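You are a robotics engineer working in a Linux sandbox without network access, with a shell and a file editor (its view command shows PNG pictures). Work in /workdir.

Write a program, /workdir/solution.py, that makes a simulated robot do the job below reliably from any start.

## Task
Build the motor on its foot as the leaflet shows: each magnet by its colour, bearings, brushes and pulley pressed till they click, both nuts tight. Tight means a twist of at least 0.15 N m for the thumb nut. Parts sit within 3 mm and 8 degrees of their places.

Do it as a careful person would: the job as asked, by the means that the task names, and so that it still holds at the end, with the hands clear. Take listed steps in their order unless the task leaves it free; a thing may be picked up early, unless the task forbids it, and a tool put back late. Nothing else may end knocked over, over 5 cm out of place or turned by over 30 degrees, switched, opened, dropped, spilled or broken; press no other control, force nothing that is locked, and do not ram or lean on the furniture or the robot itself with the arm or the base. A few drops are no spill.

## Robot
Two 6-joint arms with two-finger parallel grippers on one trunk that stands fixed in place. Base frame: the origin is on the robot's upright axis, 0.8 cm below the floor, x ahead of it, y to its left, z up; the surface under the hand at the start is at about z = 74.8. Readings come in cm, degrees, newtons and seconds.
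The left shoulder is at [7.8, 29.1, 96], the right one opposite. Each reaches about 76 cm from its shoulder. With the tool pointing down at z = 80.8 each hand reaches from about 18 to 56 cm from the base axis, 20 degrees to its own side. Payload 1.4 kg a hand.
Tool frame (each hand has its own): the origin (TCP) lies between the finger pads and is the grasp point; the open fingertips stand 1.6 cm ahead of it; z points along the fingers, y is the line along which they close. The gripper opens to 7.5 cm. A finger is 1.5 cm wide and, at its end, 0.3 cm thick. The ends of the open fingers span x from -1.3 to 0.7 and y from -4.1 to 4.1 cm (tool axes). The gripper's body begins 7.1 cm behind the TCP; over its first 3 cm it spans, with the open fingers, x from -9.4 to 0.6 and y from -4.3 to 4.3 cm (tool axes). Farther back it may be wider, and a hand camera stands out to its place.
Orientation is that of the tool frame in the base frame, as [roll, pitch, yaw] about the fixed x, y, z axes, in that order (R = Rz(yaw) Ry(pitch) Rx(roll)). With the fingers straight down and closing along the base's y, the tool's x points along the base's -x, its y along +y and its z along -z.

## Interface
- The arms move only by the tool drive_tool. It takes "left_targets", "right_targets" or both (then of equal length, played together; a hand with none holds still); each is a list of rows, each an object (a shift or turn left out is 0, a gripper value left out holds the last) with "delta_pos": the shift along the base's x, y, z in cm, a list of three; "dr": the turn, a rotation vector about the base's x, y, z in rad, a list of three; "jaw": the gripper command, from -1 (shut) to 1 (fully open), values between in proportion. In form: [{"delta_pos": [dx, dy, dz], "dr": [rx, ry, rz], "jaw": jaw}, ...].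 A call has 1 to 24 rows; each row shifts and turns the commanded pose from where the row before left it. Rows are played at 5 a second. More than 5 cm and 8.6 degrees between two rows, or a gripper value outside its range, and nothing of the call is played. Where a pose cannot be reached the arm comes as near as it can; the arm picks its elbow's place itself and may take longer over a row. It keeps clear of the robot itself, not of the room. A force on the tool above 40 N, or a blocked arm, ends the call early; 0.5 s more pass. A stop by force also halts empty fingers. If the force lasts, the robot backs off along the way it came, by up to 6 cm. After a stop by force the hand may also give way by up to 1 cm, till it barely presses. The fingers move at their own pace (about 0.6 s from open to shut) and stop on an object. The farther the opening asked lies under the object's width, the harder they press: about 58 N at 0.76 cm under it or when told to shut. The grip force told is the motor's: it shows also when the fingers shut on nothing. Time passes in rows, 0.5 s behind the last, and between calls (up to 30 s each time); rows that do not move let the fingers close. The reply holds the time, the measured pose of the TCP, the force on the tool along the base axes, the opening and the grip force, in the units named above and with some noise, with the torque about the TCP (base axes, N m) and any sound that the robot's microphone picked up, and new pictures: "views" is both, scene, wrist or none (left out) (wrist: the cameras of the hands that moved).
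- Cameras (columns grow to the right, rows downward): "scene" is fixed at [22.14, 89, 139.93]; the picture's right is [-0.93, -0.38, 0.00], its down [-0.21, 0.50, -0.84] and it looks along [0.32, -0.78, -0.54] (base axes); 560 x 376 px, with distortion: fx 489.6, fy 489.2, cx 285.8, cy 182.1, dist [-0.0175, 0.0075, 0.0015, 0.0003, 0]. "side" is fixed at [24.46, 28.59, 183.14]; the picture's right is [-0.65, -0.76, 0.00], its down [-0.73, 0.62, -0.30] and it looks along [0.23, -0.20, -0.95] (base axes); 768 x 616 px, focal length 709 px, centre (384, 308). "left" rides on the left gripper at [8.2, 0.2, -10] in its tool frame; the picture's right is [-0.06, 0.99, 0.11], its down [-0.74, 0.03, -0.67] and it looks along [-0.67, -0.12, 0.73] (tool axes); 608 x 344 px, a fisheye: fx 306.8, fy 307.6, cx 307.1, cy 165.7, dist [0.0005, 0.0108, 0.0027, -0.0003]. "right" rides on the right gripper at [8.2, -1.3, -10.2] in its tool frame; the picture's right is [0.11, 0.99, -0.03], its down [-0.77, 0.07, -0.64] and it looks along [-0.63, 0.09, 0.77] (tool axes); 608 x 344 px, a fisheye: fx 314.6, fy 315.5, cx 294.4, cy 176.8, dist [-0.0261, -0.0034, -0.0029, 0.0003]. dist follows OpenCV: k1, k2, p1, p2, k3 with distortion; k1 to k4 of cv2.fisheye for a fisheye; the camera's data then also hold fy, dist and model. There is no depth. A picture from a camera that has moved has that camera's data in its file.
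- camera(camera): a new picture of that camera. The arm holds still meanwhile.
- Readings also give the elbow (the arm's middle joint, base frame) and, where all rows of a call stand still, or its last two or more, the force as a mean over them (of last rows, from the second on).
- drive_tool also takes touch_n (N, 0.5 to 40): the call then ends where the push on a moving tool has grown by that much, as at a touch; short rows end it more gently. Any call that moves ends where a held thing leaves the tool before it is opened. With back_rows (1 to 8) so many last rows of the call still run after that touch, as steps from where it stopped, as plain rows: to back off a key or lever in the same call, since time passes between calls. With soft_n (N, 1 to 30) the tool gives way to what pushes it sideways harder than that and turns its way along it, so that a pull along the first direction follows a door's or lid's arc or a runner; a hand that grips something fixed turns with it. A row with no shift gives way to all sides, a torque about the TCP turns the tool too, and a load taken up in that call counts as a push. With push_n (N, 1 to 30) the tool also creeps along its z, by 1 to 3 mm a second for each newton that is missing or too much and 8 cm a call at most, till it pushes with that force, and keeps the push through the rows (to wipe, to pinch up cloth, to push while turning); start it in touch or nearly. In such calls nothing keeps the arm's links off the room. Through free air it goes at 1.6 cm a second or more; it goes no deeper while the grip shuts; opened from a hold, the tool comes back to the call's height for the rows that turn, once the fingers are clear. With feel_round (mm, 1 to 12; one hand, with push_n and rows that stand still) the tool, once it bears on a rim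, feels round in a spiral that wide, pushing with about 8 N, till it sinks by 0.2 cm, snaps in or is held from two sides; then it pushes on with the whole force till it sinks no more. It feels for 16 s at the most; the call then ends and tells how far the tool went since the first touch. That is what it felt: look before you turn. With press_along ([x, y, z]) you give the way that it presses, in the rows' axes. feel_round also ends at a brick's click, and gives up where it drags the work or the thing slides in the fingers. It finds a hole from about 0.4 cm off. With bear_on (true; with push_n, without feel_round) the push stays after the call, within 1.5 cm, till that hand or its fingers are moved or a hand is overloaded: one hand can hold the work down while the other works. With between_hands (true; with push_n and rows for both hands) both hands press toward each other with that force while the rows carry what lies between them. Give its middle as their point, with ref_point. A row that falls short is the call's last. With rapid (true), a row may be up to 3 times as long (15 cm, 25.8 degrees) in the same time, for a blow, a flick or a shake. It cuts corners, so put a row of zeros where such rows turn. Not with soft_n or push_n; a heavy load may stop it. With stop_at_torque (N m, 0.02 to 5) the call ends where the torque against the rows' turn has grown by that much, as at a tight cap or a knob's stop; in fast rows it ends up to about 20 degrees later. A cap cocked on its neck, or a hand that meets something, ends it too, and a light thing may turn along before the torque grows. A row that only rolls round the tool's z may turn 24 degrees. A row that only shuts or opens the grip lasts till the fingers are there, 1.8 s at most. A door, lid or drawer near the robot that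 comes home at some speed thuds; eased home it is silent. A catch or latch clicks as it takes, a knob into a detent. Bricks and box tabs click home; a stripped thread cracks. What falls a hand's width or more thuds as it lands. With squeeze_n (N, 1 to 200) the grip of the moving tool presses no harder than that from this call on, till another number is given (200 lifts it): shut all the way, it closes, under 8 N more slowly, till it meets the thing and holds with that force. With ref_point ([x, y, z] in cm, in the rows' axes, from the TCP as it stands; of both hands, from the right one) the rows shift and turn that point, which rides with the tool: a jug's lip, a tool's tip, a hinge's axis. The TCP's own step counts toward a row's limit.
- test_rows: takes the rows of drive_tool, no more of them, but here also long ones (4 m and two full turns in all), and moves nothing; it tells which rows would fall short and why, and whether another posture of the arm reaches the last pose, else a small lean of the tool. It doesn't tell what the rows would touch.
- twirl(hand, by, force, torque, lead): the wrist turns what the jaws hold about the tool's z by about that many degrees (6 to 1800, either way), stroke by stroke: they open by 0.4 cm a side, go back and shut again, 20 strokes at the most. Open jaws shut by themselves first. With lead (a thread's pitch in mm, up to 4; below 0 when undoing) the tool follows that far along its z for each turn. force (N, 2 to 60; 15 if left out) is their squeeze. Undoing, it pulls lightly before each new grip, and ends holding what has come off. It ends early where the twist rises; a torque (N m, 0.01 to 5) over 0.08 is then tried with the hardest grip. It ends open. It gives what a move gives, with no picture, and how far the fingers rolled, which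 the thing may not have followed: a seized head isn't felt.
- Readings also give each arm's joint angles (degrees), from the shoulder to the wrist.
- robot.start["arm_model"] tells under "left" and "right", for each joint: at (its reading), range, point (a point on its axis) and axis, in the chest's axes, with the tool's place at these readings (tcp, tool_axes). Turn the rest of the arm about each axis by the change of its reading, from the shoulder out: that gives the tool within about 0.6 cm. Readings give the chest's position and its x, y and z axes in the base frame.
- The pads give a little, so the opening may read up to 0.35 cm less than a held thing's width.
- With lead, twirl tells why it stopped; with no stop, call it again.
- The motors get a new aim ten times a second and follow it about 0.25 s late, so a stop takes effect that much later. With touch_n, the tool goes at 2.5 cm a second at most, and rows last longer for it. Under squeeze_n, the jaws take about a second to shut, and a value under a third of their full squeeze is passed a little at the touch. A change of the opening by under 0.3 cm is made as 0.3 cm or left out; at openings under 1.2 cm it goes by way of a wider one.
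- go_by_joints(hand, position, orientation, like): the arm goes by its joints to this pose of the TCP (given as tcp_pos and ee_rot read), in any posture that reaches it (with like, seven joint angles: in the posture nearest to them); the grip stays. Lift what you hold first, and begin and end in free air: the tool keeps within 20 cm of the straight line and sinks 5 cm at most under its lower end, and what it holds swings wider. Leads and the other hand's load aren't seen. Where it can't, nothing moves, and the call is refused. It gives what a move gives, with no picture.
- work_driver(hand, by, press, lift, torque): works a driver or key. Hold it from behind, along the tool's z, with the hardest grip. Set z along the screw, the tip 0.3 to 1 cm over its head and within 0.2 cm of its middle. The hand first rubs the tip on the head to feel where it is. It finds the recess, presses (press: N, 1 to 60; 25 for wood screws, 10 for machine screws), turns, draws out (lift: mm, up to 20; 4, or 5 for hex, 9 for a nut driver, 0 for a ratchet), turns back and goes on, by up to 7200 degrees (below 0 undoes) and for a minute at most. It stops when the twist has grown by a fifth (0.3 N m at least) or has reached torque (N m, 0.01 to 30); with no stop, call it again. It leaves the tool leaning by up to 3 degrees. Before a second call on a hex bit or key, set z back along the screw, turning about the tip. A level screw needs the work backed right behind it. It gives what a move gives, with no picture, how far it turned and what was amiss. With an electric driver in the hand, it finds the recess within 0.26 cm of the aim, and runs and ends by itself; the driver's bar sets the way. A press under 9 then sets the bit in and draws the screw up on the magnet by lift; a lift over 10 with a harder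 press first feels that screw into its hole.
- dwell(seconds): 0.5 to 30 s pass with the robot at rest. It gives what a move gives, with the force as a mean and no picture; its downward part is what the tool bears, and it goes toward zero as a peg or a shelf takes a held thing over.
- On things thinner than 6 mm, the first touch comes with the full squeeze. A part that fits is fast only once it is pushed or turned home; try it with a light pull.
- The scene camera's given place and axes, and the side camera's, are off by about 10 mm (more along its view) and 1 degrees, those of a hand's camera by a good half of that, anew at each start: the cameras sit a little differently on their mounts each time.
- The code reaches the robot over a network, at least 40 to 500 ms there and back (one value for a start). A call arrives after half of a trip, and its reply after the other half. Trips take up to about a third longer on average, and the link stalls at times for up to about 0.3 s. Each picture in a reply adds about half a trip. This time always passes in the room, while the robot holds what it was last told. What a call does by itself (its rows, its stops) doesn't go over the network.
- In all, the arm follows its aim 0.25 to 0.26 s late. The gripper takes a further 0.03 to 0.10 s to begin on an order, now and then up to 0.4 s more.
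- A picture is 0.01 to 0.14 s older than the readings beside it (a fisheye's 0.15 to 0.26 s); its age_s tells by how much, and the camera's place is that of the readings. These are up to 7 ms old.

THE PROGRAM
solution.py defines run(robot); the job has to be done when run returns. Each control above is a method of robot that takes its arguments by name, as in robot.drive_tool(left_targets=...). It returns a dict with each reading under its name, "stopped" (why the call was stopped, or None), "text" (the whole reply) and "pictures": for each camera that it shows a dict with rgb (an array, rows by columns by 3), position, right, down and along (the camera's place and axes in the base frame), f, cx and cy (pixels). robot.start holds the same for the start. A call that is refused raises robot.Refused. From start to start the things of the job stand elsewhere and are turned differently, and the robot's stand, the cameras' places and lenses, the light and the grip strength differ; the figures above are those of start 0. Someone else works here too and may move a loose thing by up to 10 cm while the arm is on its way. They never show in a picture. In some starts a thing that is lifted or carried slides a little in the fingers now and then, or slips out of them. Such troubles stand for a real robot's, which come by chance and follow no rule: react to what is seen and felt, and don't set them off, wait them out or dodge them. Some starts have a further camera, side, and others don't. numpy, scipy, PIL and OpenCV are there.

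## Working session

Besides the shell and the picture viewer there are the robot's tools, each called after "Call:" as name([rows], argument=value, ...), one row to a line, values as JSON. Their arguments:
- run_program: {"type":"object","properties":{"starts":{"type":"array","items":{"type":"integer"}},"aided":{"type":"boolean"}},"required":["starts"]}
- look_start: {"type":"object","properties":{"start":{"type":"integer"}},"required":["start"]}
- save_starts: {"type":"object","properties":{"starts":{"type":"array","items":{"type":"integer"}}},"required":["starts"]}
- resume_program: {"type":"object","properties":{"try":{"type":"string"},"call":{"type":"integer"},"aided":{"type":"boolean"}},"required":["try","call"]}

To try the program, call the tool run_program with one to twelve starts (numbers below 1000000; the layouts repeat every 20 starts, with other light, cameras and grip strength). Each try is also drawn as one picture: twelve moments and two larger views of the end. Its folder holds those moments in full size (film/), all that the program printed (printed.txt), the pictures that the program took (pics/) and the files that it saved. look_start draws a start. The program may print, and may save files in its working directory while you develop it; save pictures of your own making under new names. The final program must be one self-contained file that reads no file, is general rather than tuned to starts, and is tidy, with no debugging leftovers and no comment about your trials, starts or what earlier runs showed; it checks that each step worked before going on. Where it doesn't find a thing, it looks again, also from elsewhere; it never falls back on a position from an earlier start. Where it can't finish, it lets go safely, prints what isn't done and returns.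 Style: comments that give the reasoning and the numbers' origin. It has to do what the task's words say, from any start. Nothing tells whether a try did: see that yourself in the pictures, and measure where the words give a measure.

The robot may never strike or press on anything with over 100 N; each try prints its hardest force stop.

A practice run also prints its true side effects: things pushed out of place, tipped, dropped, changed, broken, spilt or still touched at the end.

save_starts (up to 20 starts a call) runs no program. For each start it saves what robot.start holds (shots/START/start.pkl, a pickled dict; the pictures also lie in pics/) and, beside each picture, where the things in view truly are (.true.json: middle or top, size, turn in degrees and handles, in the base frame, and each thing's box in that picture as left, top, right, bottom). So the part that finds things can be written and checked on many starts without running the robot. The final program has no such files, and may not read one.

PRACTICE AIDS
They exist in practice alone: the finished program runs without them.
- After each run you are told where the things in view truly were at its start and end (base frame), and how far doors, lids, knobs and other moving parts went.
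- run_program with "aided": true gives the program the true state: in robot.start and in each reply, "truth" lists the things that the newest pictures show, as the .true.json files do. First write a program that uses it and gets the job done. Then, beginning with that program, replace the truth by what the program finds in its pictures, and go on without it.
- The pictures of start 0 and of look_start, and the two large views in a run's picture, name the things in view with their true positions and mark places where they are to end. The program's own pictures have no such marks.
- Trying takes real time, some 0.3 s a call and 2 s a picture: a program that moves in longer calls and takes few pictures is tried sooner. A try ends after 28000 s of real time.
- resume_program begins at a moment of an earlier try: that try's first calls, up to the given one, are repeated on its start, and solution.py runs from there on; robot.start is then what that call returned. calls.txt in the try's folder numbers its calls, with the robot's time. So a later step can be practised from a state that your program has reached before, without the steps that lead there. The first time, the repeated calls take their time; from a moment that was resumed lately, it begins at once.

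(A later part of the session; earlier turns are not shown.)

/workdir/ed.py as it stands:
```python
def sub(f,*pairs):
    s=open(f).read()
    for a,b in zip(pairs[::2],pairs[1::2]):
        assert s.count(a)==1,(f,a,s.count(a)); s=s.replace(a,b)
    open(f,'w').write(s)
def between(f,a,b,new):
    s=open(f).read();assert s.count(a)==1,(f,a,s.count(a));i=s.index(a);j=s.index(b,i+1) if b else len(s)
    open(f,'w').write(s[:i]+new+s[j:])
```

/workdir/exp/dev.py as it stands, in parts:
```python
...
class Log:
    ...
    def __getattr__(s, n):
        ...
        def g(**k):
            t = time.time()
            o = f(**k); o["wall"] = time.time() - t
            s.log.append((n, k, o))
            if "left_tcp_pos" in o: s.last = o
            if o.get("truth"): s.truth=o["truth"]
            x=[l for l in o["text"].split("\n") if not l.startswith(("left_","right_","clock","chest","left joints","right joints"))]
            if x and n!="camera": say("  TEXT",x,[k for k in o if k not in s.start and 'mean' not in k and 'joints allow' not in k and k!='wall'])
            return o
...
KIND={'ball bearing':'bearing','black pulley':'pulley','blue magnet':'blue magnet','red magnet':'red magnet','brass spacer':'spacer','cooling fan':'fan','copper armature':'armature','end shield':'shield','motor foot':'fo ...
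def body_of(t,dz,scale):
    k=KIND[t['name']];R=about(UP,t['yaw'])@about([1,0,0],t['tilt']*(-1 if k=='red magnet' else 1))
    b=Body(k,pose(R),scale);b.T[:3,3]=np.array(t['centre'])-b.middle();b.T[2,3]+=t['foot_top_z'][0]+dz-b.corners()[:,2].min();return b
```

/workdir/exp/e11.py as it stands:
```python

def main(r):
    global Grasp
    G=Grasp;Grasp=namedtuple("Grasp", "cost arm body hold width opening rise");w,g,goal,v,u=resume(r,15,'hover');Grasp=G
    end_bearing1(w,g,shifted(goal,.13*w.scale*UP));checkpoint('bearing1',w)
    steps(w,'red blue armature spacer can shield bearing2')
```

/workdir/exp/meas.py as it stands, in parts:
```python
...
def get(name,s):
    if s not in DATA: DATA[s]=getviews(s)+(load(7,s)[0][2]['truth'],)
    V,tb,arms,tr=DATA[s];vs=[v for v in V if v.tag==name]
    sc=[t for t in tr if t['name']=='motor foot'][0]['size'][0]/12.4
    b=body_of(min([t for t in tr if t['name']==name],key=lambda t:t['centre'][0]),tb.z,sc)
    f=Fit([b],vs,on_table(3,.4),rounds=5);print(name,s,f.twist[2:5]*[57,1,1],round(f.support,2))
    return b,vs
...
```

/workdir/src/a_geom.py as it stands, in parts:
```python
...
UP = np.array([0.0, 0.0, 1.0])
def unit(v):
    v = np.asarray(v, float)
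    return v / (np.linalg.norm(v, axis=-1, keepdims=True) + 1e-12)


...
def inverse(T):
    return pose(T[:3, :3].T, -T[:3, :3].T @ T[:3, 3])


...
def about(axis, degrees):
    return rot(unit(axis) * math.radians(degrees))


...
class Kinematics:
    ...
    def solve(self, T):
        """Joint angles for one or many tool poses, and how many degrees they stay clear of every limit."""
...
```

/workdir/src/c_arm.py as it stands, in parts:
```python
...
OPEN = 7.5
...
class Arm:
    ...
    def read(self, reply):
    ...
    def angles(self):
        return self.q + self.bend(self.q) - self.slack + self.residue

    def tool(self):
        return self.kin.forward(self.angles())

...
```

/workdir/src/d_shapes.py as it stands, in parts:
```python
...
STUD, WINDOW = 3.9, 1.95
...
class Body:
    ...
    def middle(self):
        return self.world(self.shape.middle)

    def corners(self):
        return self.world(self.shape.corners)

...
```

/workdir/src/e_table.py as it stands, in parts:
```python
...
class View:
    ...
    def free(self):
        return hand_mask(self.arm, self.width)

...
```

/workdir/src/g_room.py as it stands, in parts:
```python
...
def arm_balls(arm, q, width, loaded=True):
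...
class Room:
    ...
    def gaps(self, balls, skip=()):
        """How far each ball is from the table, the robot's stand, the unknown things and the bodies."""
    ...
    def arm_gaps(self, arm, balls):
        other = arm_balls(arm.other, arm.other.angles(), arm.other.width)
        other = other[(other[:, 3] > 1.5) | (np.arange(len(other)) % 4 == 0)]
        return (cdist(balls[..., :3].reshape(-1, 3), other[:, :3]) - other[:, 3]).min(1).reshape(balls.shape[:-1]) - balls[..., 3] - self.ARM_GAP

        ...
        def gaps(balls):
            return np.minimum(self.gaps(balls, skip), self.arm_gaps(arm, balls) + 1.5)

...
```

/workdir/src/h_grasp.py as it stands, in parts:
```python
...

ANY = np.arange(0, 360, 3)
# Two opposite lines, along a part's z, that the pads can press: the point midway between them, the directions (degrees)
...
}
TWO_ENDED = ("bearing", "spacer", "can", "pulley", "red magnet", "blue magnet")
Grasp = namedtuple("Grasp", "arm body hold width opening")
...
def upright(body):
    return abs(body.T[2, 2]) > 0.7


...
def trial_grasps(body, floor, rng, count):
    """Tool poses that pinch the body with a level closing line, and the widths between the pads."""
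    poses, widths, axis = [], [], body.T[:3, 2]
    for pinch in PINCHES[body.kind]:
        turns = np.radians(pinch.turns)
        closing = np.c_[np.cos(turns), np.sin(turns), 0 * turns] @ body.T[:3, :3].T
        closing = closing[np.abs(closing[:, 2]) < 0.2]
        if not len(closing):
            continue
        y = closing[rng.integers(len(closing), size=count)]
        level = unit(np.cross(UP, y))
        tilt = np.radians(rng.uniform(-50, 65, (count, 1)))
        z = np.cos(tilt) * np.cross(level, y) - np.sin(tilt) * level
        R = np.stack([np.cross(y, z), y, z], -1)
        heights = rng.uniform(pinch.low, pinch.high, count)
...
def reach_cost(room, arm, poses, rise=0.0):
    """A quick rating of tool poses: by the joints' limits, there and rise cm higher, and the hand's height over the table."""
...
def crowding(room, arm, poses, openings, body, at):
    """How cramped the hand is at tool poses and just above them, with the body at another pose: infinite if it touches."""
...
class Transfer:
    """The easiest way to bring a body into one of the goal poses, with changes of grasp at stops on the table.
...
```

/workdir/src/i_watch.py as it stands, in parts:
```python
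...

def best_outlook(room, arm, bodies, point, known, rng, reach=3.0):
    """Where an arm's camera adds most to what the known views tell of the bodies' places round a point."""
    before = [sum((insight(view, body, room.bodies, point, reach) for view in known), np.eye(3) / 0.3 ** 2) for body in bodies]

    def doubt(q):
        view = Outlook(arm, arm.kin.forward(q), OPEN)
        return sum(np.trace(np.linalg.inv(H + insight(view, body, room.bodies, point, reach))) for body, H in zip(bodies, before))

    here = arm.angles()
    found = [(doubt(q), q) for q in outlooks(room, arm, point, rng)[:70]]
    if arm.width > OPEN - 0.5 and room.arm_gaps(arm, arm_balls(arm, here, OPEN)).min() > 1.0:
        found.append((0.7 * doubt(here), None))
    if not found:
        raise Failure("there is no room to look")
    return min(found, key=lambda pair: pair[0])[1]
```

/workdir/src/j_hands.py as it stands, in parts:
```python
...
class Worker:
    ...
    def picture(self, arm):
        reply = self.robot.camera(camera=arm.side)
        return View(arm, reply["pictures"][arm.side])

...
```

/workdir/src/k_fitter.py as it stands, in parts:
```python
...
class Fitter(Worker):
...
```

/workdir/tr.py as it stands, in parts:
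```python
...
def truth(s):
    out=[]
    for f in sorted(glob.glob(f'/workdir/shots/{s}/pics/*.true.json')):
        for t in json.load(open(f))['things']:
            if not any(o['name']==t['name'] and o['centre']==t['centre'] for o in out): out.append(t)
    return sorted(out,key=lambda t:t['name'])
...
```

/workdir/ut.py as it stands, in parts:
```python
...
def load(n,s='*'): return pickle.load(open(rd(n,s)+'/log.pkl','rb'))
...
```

```bash
cd /workdir && cat mock.py exp/mockx.py off.py ed.py tr.py mk.sh chk.py ut.py
```

```text
"""dry run of solution.py: kinematic robot, vision stubbed. usage: mock.py START [RUN CALL]"""
import sys,os,pickle,glob
S=int(sys.argv[1]);os.makedirs(f'/tmp/mock_start{S}',exist_ok=True);sys.path.insert(0,'/workdir')
from tr import truth as _truth
exec(compile(open('/workdir/solution.py').read(),'/workdir/solution.py','exec'));os.chdir(f'/tmp/mock_start{S}')
if os.path.exists('say.txt'):os.remove('say.txt')
ROOMS=[]
class Mock:
    class Refused(Exception):pass
    def __init__(s):
        s.start=pickle.load(open(f'/workdir/shots/{S%20}/start.pkl','rb'));s.start['truth']=_truth(S%20)
        s.k={x:Kinematics(s.start,x) for x in('left','right')};s.q={x:np.array(s.start[x+'_joint angles'])[[0,1,3,4,5,6]] for x in s.k}
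        s.c={x:s.k[x].forward(s.q[x]) for x in s.k};s.w={x:7.5 for x in s.k};s.t=0
    def reply(s,text=''):
        o=dict(stopped=None,text=text,clock=s.t,pictures={})
        for x,k in s.k.items():
            T=k.forward(s.q[x]);o.update({x+'_tcp_pos':T[:3,3],x+'_ee_rot':Rotation.from_matrix(T[:3,:3]).as_euler('xyz',True),x+'_joint angles':np.insert(s.q[x],2,0),x+'_grip_width':s.w[x],x+'_contact_force':[0,0,0],x+'_wrist_torque':[0,0,0]})
        return o
    def drive_tool(s,**k):
        text=''
        for x in s.k:
            rows=k.get(x+'_targets',[]);assert len(rows)<=24
            for r in rows:
                assert np.linalg.norm(r['delta_pos'])<=5 and np.linalg.norm(r['dr'])<=.15,r
                s.c[x]=moved(s.c[x],np.r_[r['dr'],r['delta_pos']]);c,m=s.k[x].solve(s.c[x]);s.t+=.2
                if m<0:text='out of reach'
                s.q[x]=np.clip(s.q[x],c-BAND,c+BAND)
                if 'jaw' in r: s.w[x]=max((r['jaw']+1)*3.75,EXPECT.pop(x,0) if r['jaw']<-.99 else 0)
        s.t+=.7;return s.reply(text)
    def camera(s,camera): return dict(stopped=None,text='',pictures={camera:s.start['pictures'][camera]})
    def __getattr__(s,n): return lambda **k:s.reply()
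EXPECT={};M=Mock()
_vi=View.__init__
def vi(s,arm,p): _vi(s,arm,p);s.q=arm.q;s.T=s.predicted()
View.__init__=vi
def reg(s,v,hidden=None): v.information=np.linalg.inv(v.doubt());v.patches=50
Table.register=reg
def align(profiles,pivot,basis,offset,search): return np.zeros(basis.shape[1]),np.eye(basis.shape[1])*.01,.5
def cal(s,arms,views): s.z=[t for t in M.start['truth'] if t['name']=='motor foot'][0]['foot_top_z'][0];s.weight+=1
Table.calibrate=cal
def find_mount(a,v):pass
_pick=Worker.pick
def pk(s,g,*a,**k): EXPECT[g.arm.side]=g.width-.05;return _pick(s,g,*a,**k)
Worker.pick=pk
_rs=restore
def restore(p):
    o=_rs(p);w=o[0] if isinstance(o,tuple) else o
    for a in w.arms: M.q[a.side]=a.q.copy();M.c[a.side]=M.k[a.side].forward(a.command);M.w[a.side]=a.width
    return o
def checkpoint(*a):pass
def snap(*a):pass
if os.path.exists('/workdir/exp/mockx.py'):exec(open('/workdir/exp/mockx.py').read())
pickle.dump=lambda *a:0
run(M);L=open('say.txt').read().split('\n');print('\n'.join(l[:170] for l in L[-int(os.environ.get('N',8)):]))
_route=Room.route
def route(s,arm,goal,width):
    o=_route(s,arm,goal,width)
    if o is None:
        for q in (arm.angles(),goal):
            B=arm_balls(arm,q,width);g=s.gaps(B,(arm.held,));print('NOROUTE',arm.side,q.round(),arm.kin.solve(arm.kin.forward(q))[1].round(),g.min().round(2),g.argmin(),B[g.argmin()],s.arm_gaps(arm,B).min().round(1))
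    return o
Room.route=route
Arm.strain=lambda s,q,f:np.zeros(6)
_play=Arm.play
def play(s,c,jaw=None,push=None,**k):
    o=_play(s,c,jaw,push,**k)
    if push is not None and push[2]<-10: s.reply['text']+='click'
    return o
Arm.play=play
import sys;sys.path.insert(0,'/workdir')
from ut import *
exec(compile(''.join(open(f).read() for f in sorted(glob.glob('/workdir/src/*.py'))+['/workdir/exp/dev.py']),'solution.py','exec'))
def say(*a): print(*a)
def ck(n,s,name): return restore(rd(n,s)+f'/ck_{name}.pkl')
def zoom(v,bodies,half=None,n=400,P=None,draw=True,gam=.65):
    P=bodies[0].middle() if P is None else P;half=half or bodies[0].shape.radius*1.05
    c=v.T[:3,3];z=unit(P-c);x=unit(np.cross(z,UP));y=np.cross(z,x)
    g=np.linspace(-half,half,n);U,W=np.meshgrid(g,g)
    uv=v.project(P+U[...,None]*x+W[...,None]*y).astype(np.float32)
    im=cv2.remap(np.ascontiguousarray(v.rgb[:,:,::-1]),uv,None,cv2.INTER_LANCZOS4);im=(255*(im/255.)**gam).astype(np.uint8)
    for b in bodies if draw else ():
        p,_=b.edges(c);p=p[unhidden(v,p,[o for o in bodies if o is not b])]-c;p=p*(np.linalg.norm(P-c)/(p@z))[:,None]
        for a in (np.c_[p@x,p@y]/half+1)/2*(n-1): cv2.circle(im,tuple(int(k) for k in a*16),14,(255,0,255),-1,cv2.LINE_AA,4)
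    return im
def mosaic(tb,V):
    S=np.zeros(MAP_SIZE[::-1]+(3,));W=np.zeros(MAP_SIZE[::-1])
    for v in V:
        uv,sh=tb.lookup(v);w=(cv2.remap(v.free,uv,None,cv2.INTER_LINEAR)>.99)*sh**6
        S+=cv2.remap(v.rgb,uv,None,cv2.INTER_LINEAR)*w[...,None];W+=w
    return np.ascontiguousarray((S/(W[...,None]+1e-30))[...,::-1].astype(np.uint8).transpose(1,0,2)[::-1,::-1])
def sub(f,*pairs):
    s=open(f).read()
    for a,b in zip(pairs[::2],pairs[1::2]):
        assert s.count(a)==1,(f,a,s.count(a)); s=s.replace(a,b)
    open(f,'w').write(s)
def between(f,a,b,new):
    s=open(f).read();assert s.count(a)==1,(f,a,s.count(a));i=s.index(a);j=s.index(b,i+1) if b else len(s)
    open(f,'w').write(s[:i]+new+s[j:])
import json,glob,pickle
def truth(s):
    out=[]
    for f in sorted(glob.glob(f'/workdir/shots/{s}/pics/*.true.json')):
        for t in json.load(open(f))['things']:
            if not any(o['name']==t['name'] and o['centre']==t['centre'] for o in out): out.append(t)
    return sorted(out,key=lambda t:t['name'])
if __name__=='__main__':
    names={}
    for s in range(20):
        for t in truth(s): names.setdefault(t['name'],[]).append((s,t))
    for n,l in names.items():
        print(n)
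        print('  '+' | '.join(f"{s}:{t['centre'][0]:.0f},{t['centre'][1]:.0f} y{t['yaw']:.0f} t{t['tilt']}" for s,t in l))
        print('  sizes',sorted(set(tuple(t['size']) for s,t in l)))
    print([ (s,'side' in pickle.load(open(f'shots/{s}/start.pkl','rb'))['pictures']) for s in range(20)])
cat src/*.py exp/dev.py "$@" > solution.py; python3 chk.py
import dis,builtins,types,re
src=open('solution.py').read();code=compile(src,'solution.py','exec');g={};exec(code,g)
def walk(c):
    for i in dis.get_instructions(c):
        if i.opname=='LOAD_GLOBAL' and i.argval not in g and not hasattr(builtins,i.argval): print('UNDEFINED',i.argval,c.co_name)
    for k in c.co_consts:
        if isinstance(k,types.CodeType): walk(k)
walk(code)
for m in set(re.findall(r'self\.(\w+)\(',src)):
    if f'def {m}(' not in src: print('NO METHOD',m)
import pickle,glob,cv2,numpy as np,sys
sys.path.insert(0,'/workdir/src')
np.set_printoptions(suppress=True,precision=3,linewidth=200)
def rd(n,s='*'): return glob.glob(f'/workdir/runs/{int(n):03d}_start{s}')[0]
def load(n,s='*'): return pickle.load(open(rd(n,s)+'/log.pkl','rb'))
def grid(ims,w,path='/tmp/a.png'):
    H=max(i.shape[0] for i in ims);W=max(i.shape[1] for i in ims)
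    ims=[np.pad(i,((0,H-i.shape[0]),(0,W-i.shape[1]),(0,0))) for i in ims]
    while len(ims)%w: ims.append(ims[0]*0)
    cv2.imwrite(path,np.vstack([np.hstack(ims[i:i+w]) for i in range(0,len(ims),w)]))
def bgr(p): return np.ascontiguousarray(p['rgb'][:,:,::-1])
def lab(im,t):
    im=im.copy();cv2.putText(im,str(t),(4,16),0,.55,(0,255,255),1,cv2.LINE_AA);return im
from cam import project
def look(p,P,half=4,n=380):
    """virtual pinhole view centred on P, world-up upright; half = half width in cm at P"""
    c=np.asarray(p['position']);z=np.asarray(P,float)-c;z/=np.linalg.norm(z)
    x=np.cross(z,[0,0,1]);x/=np.linalg.norm(x);y=np.cross(z,x)
    g=np.linspace(-half,half,n);U,V=np.meshgrid(g,g)
    uv=project(p,np.asarray(P)+U[...,None]*x+V[...,None]*y).astype(np.float32)
    return cv2.remap(bgr(p),uv[...,0],uv[...,1],cv2.INTER_LANCZOS4)
def plot(series,yl=None,xl=None,size=(400,170),title='',line=False):
    """series: list of (x,y,colour or colours)"""
    W,H=size;im=np.full((H,W,3),255,np.uint8)
    X=np.concatenate([np.ravel(s[0]) for s in series]);Y=np.concatenate([np.ravel(s[1]) for s in series])
    xl=xl or (X.min(),X.max()+1e-9);yl=yl or (Y.min(),Y.max()+1e-9)
    f=lambda x,y:(int(3+(x-xl[0])/(xl[1]-xl[0])*(W-6)),int(np.clip(H-3-(y-yl[0])/(yl[1]-yl[0])*(H-6),-5,H+5)))
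    st=10**np.floor(np.log10((yl[1]-yl[0])/1.5))
    for y in np.arange(np.ceil(yl[0]/st),yl[1]/st+1e-6)*st: cv2.line(im,f(xl[0],y),f(xl[1],y),(120,)*3 if abs(y)<1e-9 else (220,)*3)
    C=dict(r=(0,0,255),b=(255,0,0),y=(0,190,190),g=(0,150,0),k=(0,0,0),m=(200,0,200))
    for x,y,c in series:
        for i in range(len(x)):
            k=C[c if isinstance(c,str) else c[i]];cv2.circle(im,f(x[i],y[i]),2,k,-1)
            if line and i: cv2.line(im,f(x[i-1],y[i-1]),f(x[i],y[i]),k)
    cv2.rectangle(im,(0,0),(W-1,H-1),(0,0,0));cv2.putText(im,f'{title} x{xl[0]:.3g}..{xl[1]:.3g} y{yl[0]:.3g}..{yl[1]:.3g}',(4,12),0,.4,(0,0,0),1,cv2.LINE_AA);return im
```

View /workdir/start0/pics/000_side.png

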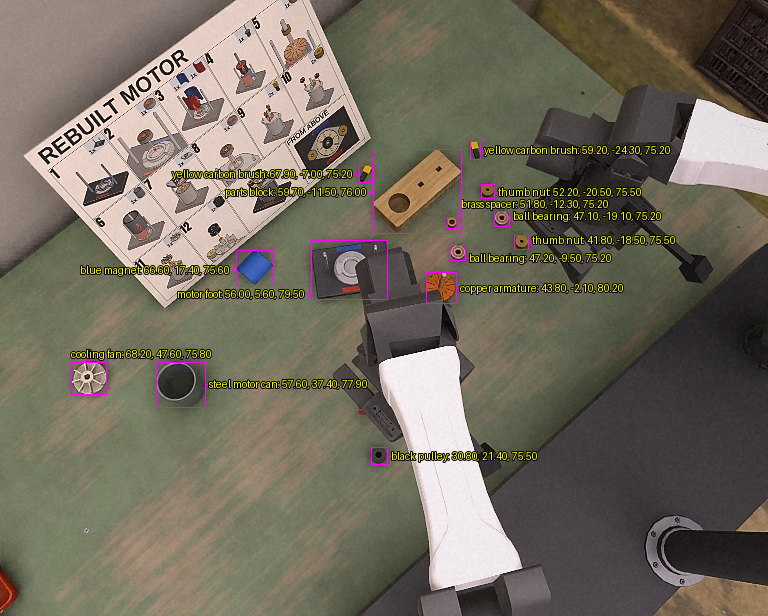

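```bash
cd /workdir && export OMP_NUM_THREADS=1 && time N=60 python3 mock.py 12
```

```text
CRASH Failure('there is no room to look')
#174 t122   TEXT [''] []
#175 t123   TEXT [''] []
#176 t123   refit [0. 0. 0.] err [-0.03 -0.04 -0.15] [ 0.01 -0.03 -0.02] width 3.9564516129032263 4.01 moved [0. 0. 0.] sup 0.50 hold err [-0.24  0.04 -0.66 -0.01  0.01  
#177 t125   TEXT [''] []
#177 t125   lifted [ 0.03  0.14 -0.69 -0.08  0.07  0.02] [0 0 0]
#178 t131   TEXT [''] []
#179 t133   TEXT [''] []
#180 t135   TEXT [''] []
#181 t135   hold change [-0.  0. -0. -0.  0. -0.] sup 0.50 122 [0.14 0.22 0.07 0.13 0.09 0.15]
#182 t136   TEXT [''] []
#183 t139   TEXT [''] []
#183 t139   down [ 0.72  0.52  0.13 -0.11  0.24 -0.25]
#184 t140   TEXT [''] []
#185 t142   TEXT [''] []
#186 t142   rests [0. 0. 0.] sup 0.50 [('d magnet', [57.0, 0.6, 74.4], -17.0, 90, [73.6, 75.1])]
#186 t142 fetch red magnet hops 1 cost 3.9 0.3s
#187 t148   TEXT [''] []
#188 t150   TEXT [''] []
#189 t153   TEXT [''] []
#190 t153 pick red magnet right lean -1 open 5.8 [0. 0. 0.] sup 0.50 50
#191 t155   TEXT [''] []
#192 t157   TEXT [''] []
#194 t157   TEXT [''] []
#195 t158   TEXT [''] []
#196 t159   TEXT [''] []
#197 t161   TEXT [''] []
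#198 t161   refit [0. 0. 0.] err [-0.04  0.05 -0.14] [ 0.    0.03 -0.01] width 3.9564516129032263 4.01 moved [0. 0. 0.] sup 0.50 hold err [-0.23 -0.09 -0.86  0.01  0.02  
#199 t163   TEXT [''] []
#199 t163   lifted [-0.11  0.09 -0.86  0.04 -0.01  0.05] [0 0 0]
#200 t168   TEXT [''] []
#201 t173   TEXT [''] []
#202 t177   TEXT [''] []
#204 t178   TEXT [''] []
#205 t178   motor moved [0. 0. 0.] sup 0.50
#205 t178 Traceback (most recent call last):
  File "/workdir/solution.py", line 1754, in run
    try: main(r)
         ~~~~^^^
  File "/workdir/solution.py", line 1857, in main
    steps(w,'red blue armature spacer can shield bearing2')
    ~~~~~^^^^^^^^^^^^^^^^^^^^^^^^^^^^^^^^^^^^^^^^^^^^^^^^^^
  File "/workdir/solution.py", line 1851, in steps
    say('=====',n);globals()['s_'+n](w);checkpoint(n,w)
                   ~~~~~~~~~~~~~~~~~^^^
  File "/workdir/solution.py", line 1824, in s_red
    def s_red(w): s_magnet(w,'red magnet',180)
                  ~~~~~~~~^^^^^^^^^^^^^^^^^^^^
  File "/workdir/solution.py", line 1821, in s_magnet
    arm.follow(arm.line(shifted(goal@inverse(arm.hold),1.0*UP)),.8);w.sight(arm,foot,P);snap(w,kind)
                                                                    ~~~~~~~^^^^^^^^^^^^
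  File "/workdir/solution.py", line 1678, in sight
    views.append(self.watch(arm.other, [body, target], apply(body.T, point), views, max(3.0, body.shape.radius)))
                 ~~~~~~~~~~^^^^^^^^^^^^^^^^^^^^^^^^^^^^^^^^^^^^^^^^^^^^^^^^^^^^^^^^^^^^^^^^^^^^^^^^^^^^^^^^^^^^^
  File "/workdir/solution.py", line 1648, in watch
    q = best_outlook(self.room, arm, bodies, point, known, self.rng, reach)
  File "/workdir/solution.py", line 1424, in best_outlook
    raise Failure("there is no room to look")
Failure: there is no room to look


real	0m9.783s
user	0m9.442s
sys	0m0.199s
```

```bash
cd /workdir && export OMP_NUM_THREADS=1 && python3 - <<'E'
from ed import *
sub('exp/dev.py','if x and n!="camera"','if any(x) and n!="camera"')
open('exp/mockx.py','a').write('''
_ol=outlooks
def outlooks(room,arm,point,rng,*a,**k):
    o=_ol(room,arm,point,rng,*a,**k)
    if len(o)<3: print('OUTLOOKS',len(o),arm.side,point,arm.other.angles().round(),arm.other.tool()[:3,0].round(2))
    return o
''')
E
sh mk.sh exp/aid.py exp/steps.py exp/e11.py; N=70 python3 mock.py 12 | grep -v '^  ' | cut -c1-120 | head -50
```

```text
OUTLOOKS 0 left [37.91  1.2  76.12] [ 45.  53.  73.  47.  88. -17.] [-0.47 -0.87 -0.12]
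OUTLOOKS 0 left [36.58  1.92 75.82] [  51.   44.   84.   52.   91. -101.] [ 0.88 -0.47  0.02]
CRASH Failure('there is no room to look')
#97 t3   motor moved [0. 0. 0.] sup 0.50
#98 t3   hold change [-0. -0.  0. -0.  0. -0.] sup 0.50 61 [0.22 0.13 0.07 0.08 0.13 0.15]
#104 t8   aimed 1 [0. 0. 0.] h 0.61 [-0.08 -0.37 -0.  ]
#106 t10   enter (0, 0) at [-0.26 -0.26 -0.77] [(' bearing', [54.3, -17.4, 74.0], 156.0, 0, [73.6, 74.4]), (' bearing', 
#108 t13 [(' bearing', [54.3, -17.4, 74.0], 156.0, 0, [73.6, 74.4]), (' bearing', [48.4, -22.0, 74.0], -19.0, 0, [73.6, 
#116 t24   press 8 [0 0 0] [-0.11 -0.13 -0.37] [0. 0. 0. 0. 0. 0.]
#117 t26   press 12 [0 0 0] [-0.11 -0.13 -0.37] [0. 0. 0. 0. 0. 0.]
#121 t29 CHECK bearing [0.  0.  1.4] [0. 0. 0.] sup 0.50 [(' bearing', [54.3, -17.4, 74.0], 156.0, 0, [73.6, 74.4]), (' 
#121 t29 ===== red
#121 t29 fetch red magnet hops 4 cost 13.0 1.0s
#125 t39 pick red magnet right lean 37 open 5.8 [0. 0. 0.] sup 0.50 50
#133 t46   refit [0. 0. 0.] err [ 0.07 -0.1  -0.15] [ 0.01 -0.01 -0.01] width 3.9564516129032263 4.01 moved [0. 0. 0.] s
#134 t49   lifted [-0.05 -0.35 -0.1   0.07  0.06  0.21] [0 0 0]
#137 t56   hold change [0. 0. 0. 0. 0. 0.] sup 0.50 91 [0.24 0.09 0.07 0.06 0.15 0.15]
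#139 t60   down [-0.46  1.47 -0.14 -0.49 -0.2  -0.25]
#142 t64   rests [0. 0. 0.] sup 0.50 [('d magnet', [57.0, 0.6, 74.4], -17.0, 90, [73.6, 75.1])]
#142 t64 fetch red magnet hops 3 cost 9.5 0.8s
#148 t80 pick red magnet left lean 43 open 5.8 [0. 0. 0.] sup 0.50 50
#156 t87   refit [0. 0. 0.] err [-0.05 -0.03 -0.14] [-0.01 -0.01 -0.  ] width 3.9564516129032263 4.01 moved [0. 0. 0.] s
#157 t89   lifted [-0.01  0.31  0.45 -0.07  0.12  0.06] [0 0 0]
#160 t98   hold change [ 0. -0. -0.  0.  0. -0.] sup 0.50 59 [0.22 0.14 0.07 0.09 0.13 0.15]
#162 t102   down [-0.04  1.65 -0.1  -0.56 -0.04 -0.26]
#165 t106   rests [0. 0. 0.] sup 0.50 [('d magnet', [57.0, 0.6, 74.4], -17.0, 90, [73.6, 75.1])]
#165 t106 fetch red magnet hops 2 cost 6.2 0.5s
#168 t116 pick red magnet left lean 11 open 5.8 [0. 0. 0.] sup 0.50 50
#176 t123   refit [0. 0. 0.] err [-0.03 -0.04 -0.15] [ 0.01 -0.03 -0.02] width 3.9564516129032263 4.01 moved [0. 0. 0.] 
#177 t125   lifted [ 0.03  0.14 -0.69 -0.08  0.07  0.02] [0 0 0]
#181 t135   hold change [-0.  0. -0. -0.  0. -0.] sup 0.50 122 [0.14 0.22 0.07 0.13 0.09 0.15]
#183 t139   down [ 0.72  0.52  0.13 -0.11  0.24 -0.25]
#186 t142   rests [0. 0. 0.] sup 0.50 [('d magnet', [57.0, 0.6, 74.4], -17.0, 90, [73.6, 75.1])]
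#186 t142 fetch red magnet hops 1 cost 3.9 0.3s
#190 t153 pick red magnet right lean -1 open 5.8 [0. 0. 0.] sup 0.50 50
#198 t161   refit [0. 0. 0.] err [-0.04  0.05 -0.14] [ 0.    0.03 -0.01] width 3.9564516129032263 4.01 moved [0. 0. 0.] 
#199 t163   lifted [-0.11  0.09 -0.86  0.04 -0.01  0.05] [0 0 0]
#205 t178   motor moved [0. 0. 0.] sup 0.50
#205 t178 Traceback (most recent call last):
Failure: there is no room to look
```

```bash
cd /workdir && export OMP_NUM_THREADS=1 && cat >> exp/mockx.py <<'E'
if os.environ.get('OL'):
  def outlooks(room, arm, point, rng, near=14, far=36, count=30000):
    t0=time.time()
    azimuth, height = rng.uniform(0, 2 * math.pi, count), np.radians(rng.uniform(12, 80, count))
    along = np.c_[np.cos(azimuth) * np.cos(height), np.sin(azimuth) * np.cos(height), -np.sin(height)]
    right = unit(np.cross(UP, along))
    E=rng.uniform([-180, -42, -22], [180, 42, 5], (count, 3));D=rng.uniform(near, far, (count, 1))
    aside = Rotation.from_euler("ZYX", E, degrees=True).as_matrix()
    cameras = np.tile(np.eye(4), (count, 1, 1))
    cameras[:, :3, :3] = np.stack([right, np.cross(along, right), along], -1) @ aside
    cameras[:, :3, 3] = point - along * D
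    q, margins = arm.kin.solve(cameras @ inverse(arm.mount))
    X=np.c_[np.degrees(azimuth),np.degrees(height),E,D][margins>6];q = q[margins > 6]
    balls = arm_balls(arm, q, OPEN)
    a,b=room.gaps(balls).min(1) > 2.2 , room.arm_gaps(arm, balls).min(1) > 1.0
    print(len(q),a.sum(),b.sum(),(a&b).sum(),time.time()-t0);X=X[a&b];q=q[a&b];print(np.percentile(X,[5,50,95],axis=0));k=np.argsort(X[:,-1])[:8];print(np.c_[X,q][k].round())
    return q
E
OL=1 N=3 python3 mock.py 12 | cut -c1-150 | head -80
```

```text
6790 2740 898 193 2.4301745891571045
[[ 246.13   14.67 -159.73  -28.87  -21.45   27.66]
 [ 289.02   36.55  -52.55   17.93  -12.37   33.46]
 [ 326.56   61.01  154.77   39.55    3.08   35.67]]
[[ 312.   51. -130.   31.   -9.   24.   10.   29.  142.   10.   39.   88.]
 [ 281.   50.  176.   39.  -22.   25.    2.   44.  123.   59.   33.   75.]
 [ 260.   27.  -63.   31.  -18.   26.   11.   64.   54.   67.   61.  -22.]
 [ 256.   20.  -45.   32.  -13.   26.   12.   59.   62.   58.   58.  -36.]
 [ 308.   48. -143.   10.  -21.   26.    4.   23.  156.  -25.   42.  103.]
 [ 298.   36.  -91.   36.  -12.   27.    3.   38.  111.   45.   62.   26.]
 [ 289.   33.  -79.   29.   -9.   27.    5.   45.   96.   52.   59.    7.]
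 [ 301.   66. -153.   40.  -21.   27.   10.   19.  125.   60.   50.   94.]]
6993 2600 720 170 1.824963092803955
[[ 202.94   14.01 -163.21  -35.09  -21.16   24.96]
 [ 271.17   40.09  -32.54    9.82  -12.93   31.94]
 [ 309.4    59.61  171.9    40.23    2.96   35.65]]
[[ 291.   35.  -56.   35.  -13.   23.   14.   35.  106.   34.   76.   11.]
 [ 192.   62.  122.  -30.  -16.   23.   15.   52.   78.   42.   55.   92.]
 [ 260.   22.  -41.   29.  -13.   24.   14.   50.   80.   44.   57.  -33.]
 [ 276.   41. -115.  -16.  -20.   24.    4.   52.   98.   27.   17.   33.]
 [ 188.   52.  108.  -18.  -16.   24.   14.   64.   55.   74.   57.   97.]
 [ 300.   51. -152.   20.  -21.   25.    3.   26.  146.    6.   40.   93.]
 [ 297.   30.  -48.   24.  -12.   25.   13.   24.  120.   21.   66.    7.]
 [ 197.   57.  139.  -34.  -19.   25.   13.   64.   59.   54.   46.   81.]]
CRASH Failure('no grasp is found for the blue magnet')
Failure: no grasp is found for the blue magnet
```

```bash
cd /workdir && export OMP_NUM_THREADS=1 && python3 - <<'E'
from ed import *
s=open('exp/mockx.py').read();s=s[:s.index("if os.environ.get('OL')")]+'''
_ti=Transfer.__init__
def ti(s,*a):
    try:_ti(s,*a)
    except Failure:
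        F=np.isfinite(s.costs);print('TRANSFER fail',s.body.kind,s.body.T[:3,3],'start ok',F[0].sum(),'tested',s.tested[0].sum(),'goal ok',F[s.final].sum(),'stops',F[1:][~s.final[1:]].sum(),len(s.poses),'onward',s.onward[0],np.isfinite(s.onward).sum());raise
Transfer.__init__=ti
''';open('exp/mockx.py','w').write(s)
between('src/i_watch.py','def outlooks(','def best_outlook','''def outlooks(room, arm, point, rng, near=21, far=35, count=9000):
    """Joint angles, well clear of everything, from which the arm's camera has a point in its picture."""
    azimuth, height = rng.uniform(0, 2 * math.pi, count), np.radians(rng.uniform(15, 70, count))
    along = np.c_[np.cos(azimuth) * np.cos(height), np.sin(azimuth) * np.cos(height), -np.sin(height)]
    right = unit(np.cross(UP, along))
    # The point is to lie in the half of the picture that the fingers leave free.
    aside = Rotation.from_euler("ZYX", rng.uniform([-170, -34, -19], [170, 34, -3], (count, 3)), degrees=True).as_matrix()
    cameras = np.tile(np.eye(4), (count, 1, 1))
    cameras[:, :3, :3] = np.stack([right, np.cross(along, right), along], -1) @ aside
    cameras[:, :3, 3] = point - along * rng.uniform(near, far, (count, 1))
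    q, margins = arm.kin.solve(cameras @ inverse(arm.mount))
    q = q[margins > 6]
    for every in (6, 1):
        balls = arm_balls(arm, q, OPEN)[:, ::-every]
        q = q[(room.gaps(balls).min(1) > 2.2) & (room.arm_gaps(arm, balls).min(1) > 1.5)]
    return q


''')
E
sh mk.sh exp/aid.py exp/steps.py exp/e11.py; N=3 python3 mock.py 12 | cut -c1-150 | head -80
```

```text
TRANSFER fail blue magnet [66.43 31.03 72.55] start ok 0 tested 1230 goal ok 133 stops 35860 302 onward inf 295
CRASH Failure('no grasp is found for the blue magnet')
Failure: no grasp is found for the blue magnet
```

```bash
cd /workdir && export OMP_NUM_THREADS=1 && python3 - <<'E'
from ed import *
between('src/h_grasp.py','ANY = np','TWO_ENDED =','''def compass(*degrees):
    return np.array([about(UP, turn)[:, 0] for turn in degrees])


ANY = compass(*range(0, 360, 3))
# Two opposite places on a part that the pads can press, in the part's axes: x and y of the point midway between them,
# the directions in which the fingers may close, the width, and between which heights the fingertips may end.
Pinch = namedtuple("Pinch", "middle ways width low high")
MAGNET_PINCHES = [Pinch((0, 1.35), compass(0, 180), 4.32, 2.6, 3.9), Pinch((0, 2.26), np.array([UP, -UP]), 4.4, 2.2, 2.2)]
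PINCHES = {
    "foot": [Pinch((x, 0), ANY, 0.48, 5.0, 6.0) for x in (STUD, -STUD)],
    "bearing": [Pinch((0, 0), ANY, 2.38, 0.35, 0.35)],
    "red magnet": MAGNET_PINCHES,
    "blue magnet": MAGNET_PINCHES,
    "armature": [Pinch((0, 0), ANY, 0.78, 7.0, 8.5)],
    "spacer": [Pinch((0, 0), ANY, 1.58, 0.2, 0.2)],
    "can": [Pinch((0, 0), ANY, 5.78, 3.8, 4.5)],
    "shield": [Pinch((0, 0), compass(*range(75, 106, 5), *range(255, 286, 5)), 5.8, 0.2, 0.2)],
    "brush": [Pinch((0, 0), compass(0, 180), 1.18, 2.0, 2.3), Pinch((0, 0), compass(90, 270), 0.8, 2.0, 2.3),
              Pinch((0, 0), np.array([UP, -UP]), 2.95, 1.47, 1.47)],
    "nut": [Pinch((0, 0), ANY, 2.16, 0.4, 0.4)],
    "fan": [Pinch((0, 0), compass(*range(0, 360, 45)), 5.0, 0.6, 0.6)],
    "pulley": [Pinch((0, 0), ANY, 2.4, 0.1, 0.1)],
}
''')
sub('src/h_grasp.py','''        turns = np.radians(pinch.turns)
        closing = np.c_[np.cos(turns), np.sin(turns), 0 * turns] @ body.T[:3, :3].T
''','''        closing = pinch.ways @ body.T[:3, :3].T
''')
E
sh mk.sh exp/aid.py exp/steps.py exp/e11.py; time N=300 python3 mock.py 12 | grep -E '====|fetch|pick|[A-Z]{5}|Error|Fail|line' | cut -c1-110 | head -80
```

```text
CRASH AttributeError("'Pinch' object has no attribute 'turns'")
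  File "/workdir/solution.py", line 1760, in run
  File "/workdir/solution.py", line 1862, in main
  File "/workdir/solution.py", line 1822, in end_bearing1
  File "/workdir/solution.py", line 1696, in enter
  File "/workdir/solution.py", line 1663, in aim
  File "/workdir/solution.py", line 1224, in is_round
    return PINCHES[body.kind][0].turns is ANY and body.kind != "foot"
AttributeError: 'Pinch' object has no attribute 'turns'
real	0m2.040s
user	0m1.906s
sys	0m0.140s
```

```bash
cd /workdir && export OMP_NUM_THREADS=1 && sed -i 's/\[0\].turns is ANY/[0].ways is ANY/' src/h_grasp.py
cat > mk2.sh <<'E'
# mock summary: mk2.sh START
OMP_NUM_THREADS=1 N=900 python3 mock.py $1 | grep -E "${G:-====|fetch|CRASH|TRANSFER|NOROUTE|OUTLOOK|Error|Fail|, line}" | cut -c1-${C:-110} | tail -${T:-50}
E
sh mk.sh exp/aid.py exp/steps.py exp/e11.py; time sh mk2.sh 12
```

```text
TRANSFER fail blue magnet [66.43 31.03 72.55] start ok 0 tested 1232 goal ok 140 stops 31795 302 onward inf 29
CRASH Failure('no grasp is found for the blue magnet')
#122 t34 ===== red
#122 t34 fetch red magnet hops 4 cost 13.0 1.0s
#142 t66 fetch red magnet hops 3 cost 10.0 0.7s
#165 t111 fetch red magnet hops 1 cost 8.4 0.4s
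#194 t158 ===== blue
  File "/workdir/solution.py", line 1760, in run
  File "/workdir/solution.py", line 1863, in main
  File "/workdir/solution.py", line 1857, in steps
    say('=====',n);globals()['s_'+n](w);checkpoint(n,w)
  File "/workdir/solution.py", line 1831, in s_blue
  File "/workdir/solution.py", line 1826, in s_magnet
  File "/workdir/solution.py", line 1801, in bring
    g=w.fetch(b,goals,2.0,liking);goal=w.best_goal(g,goals)
  File "/workdir/solution.py", line 1617, in fetch
  File "<string>", line 25, in ti
  File "/workdir/solution.py", line 1338, in __init__
    raise Failure(f"no grasp is found for the {body.kind}")
Failure: no grasp is found for the blue magnet
real	0m7.921s
user	0m7.741s
sys	0m0.184s
```

```bash
cd /workdir && export OMP_NUM_THREADS=1 && cat > exp/t3.py <<'E'
# which parts have no first grasp in each layout
exec(open('/workdir/off.py').read())
from tr import truth
class R: pass
for S in range(20):
    r=R();r.start=pickle.load(open(f'/workdir/shots/{S}/start.pkl','rb'));w=Fitter(r);T=truth(S)
    f=[t for t in T if t['name']=='motor foot'][0];sc=f['size'][0]/12.4;w.table.z=f['foot_top_z'][0]
    w.room.bodies=[body_of(t,0,sc) for t in T if t['name'] in KIND and t['centre'][1]<69];out=[]
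    for b in w.room.bodies:
        if b.kind=='block':continue
        n=[]
        for a in w.arms:
            P,W=trial_grasps(b,b.corners()[:,2].min(),w.rng,1500);k=np.flatnonzero(np.isfinite(reach_cost(w.room,a,P)))[:150]
            n.append((len(k),int(np.isfinite(crowding(w.room,a,P[k],W[k]+.8,b,b.T)).sum()) if len(k) else 0))
        if n[0][1]+n[1][1]<3: out.append((b.kind,b.middle()[:2].round().tolist(),round(math.degrees(math.atan2(b.T[1,2],b.T[0,2]))) if not upright(b) else 'up',n))
    print(S,out)
E
time python3 exp/t3.py
```

```text
0 [('brush', [68.0, -7.0], -69, [(0, 0), (33, 0)])]
1 [('brush', [61.0, -24.0], 140, [(0, 0), (150, 0)])]
2 []
3 []
4 []
5 [('brush', [69.0, -26.0], -17, [(0, 0), (65, 0)])]
6 []
7 []
8 []
9 [('blue magnet', [67.0, 6.0], 21, [(0, 0), (0, 0)]), ('brush', [70.0, -19.0], -124, [(0, 0), (0, 0)])]
10 [('brush', [68.0, 10.0], -158, [(0, 0), (0, 0)])]
11 []
12 [('blue magnet', [68.0, 30.0], -28, [(61, 0), (0, 0)]), ('brush', [63.0, -8.0], -18, [(0, 0), (104, 0)])]
13 [('brush', [68.0, -10.0], -118, [(0, 0), (0, 0)])]
14 [('brush', [52.0, -10.0], 151, [(118, 0), (150, 0)])]
15 [('brush', [59.0, -12.0], -132, [(34, 0), (150, 0)])]
16 [('shield', [68.0, 8.0], 'up', [(0, 0), (0, 0)])]
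17 []
18 []
19 [('nut', [75.0, 9.0], 'up', [(0, 0), (0, 0)])]
real	0m18.532s
user	0m18.372s
sys	0m0.104s
```

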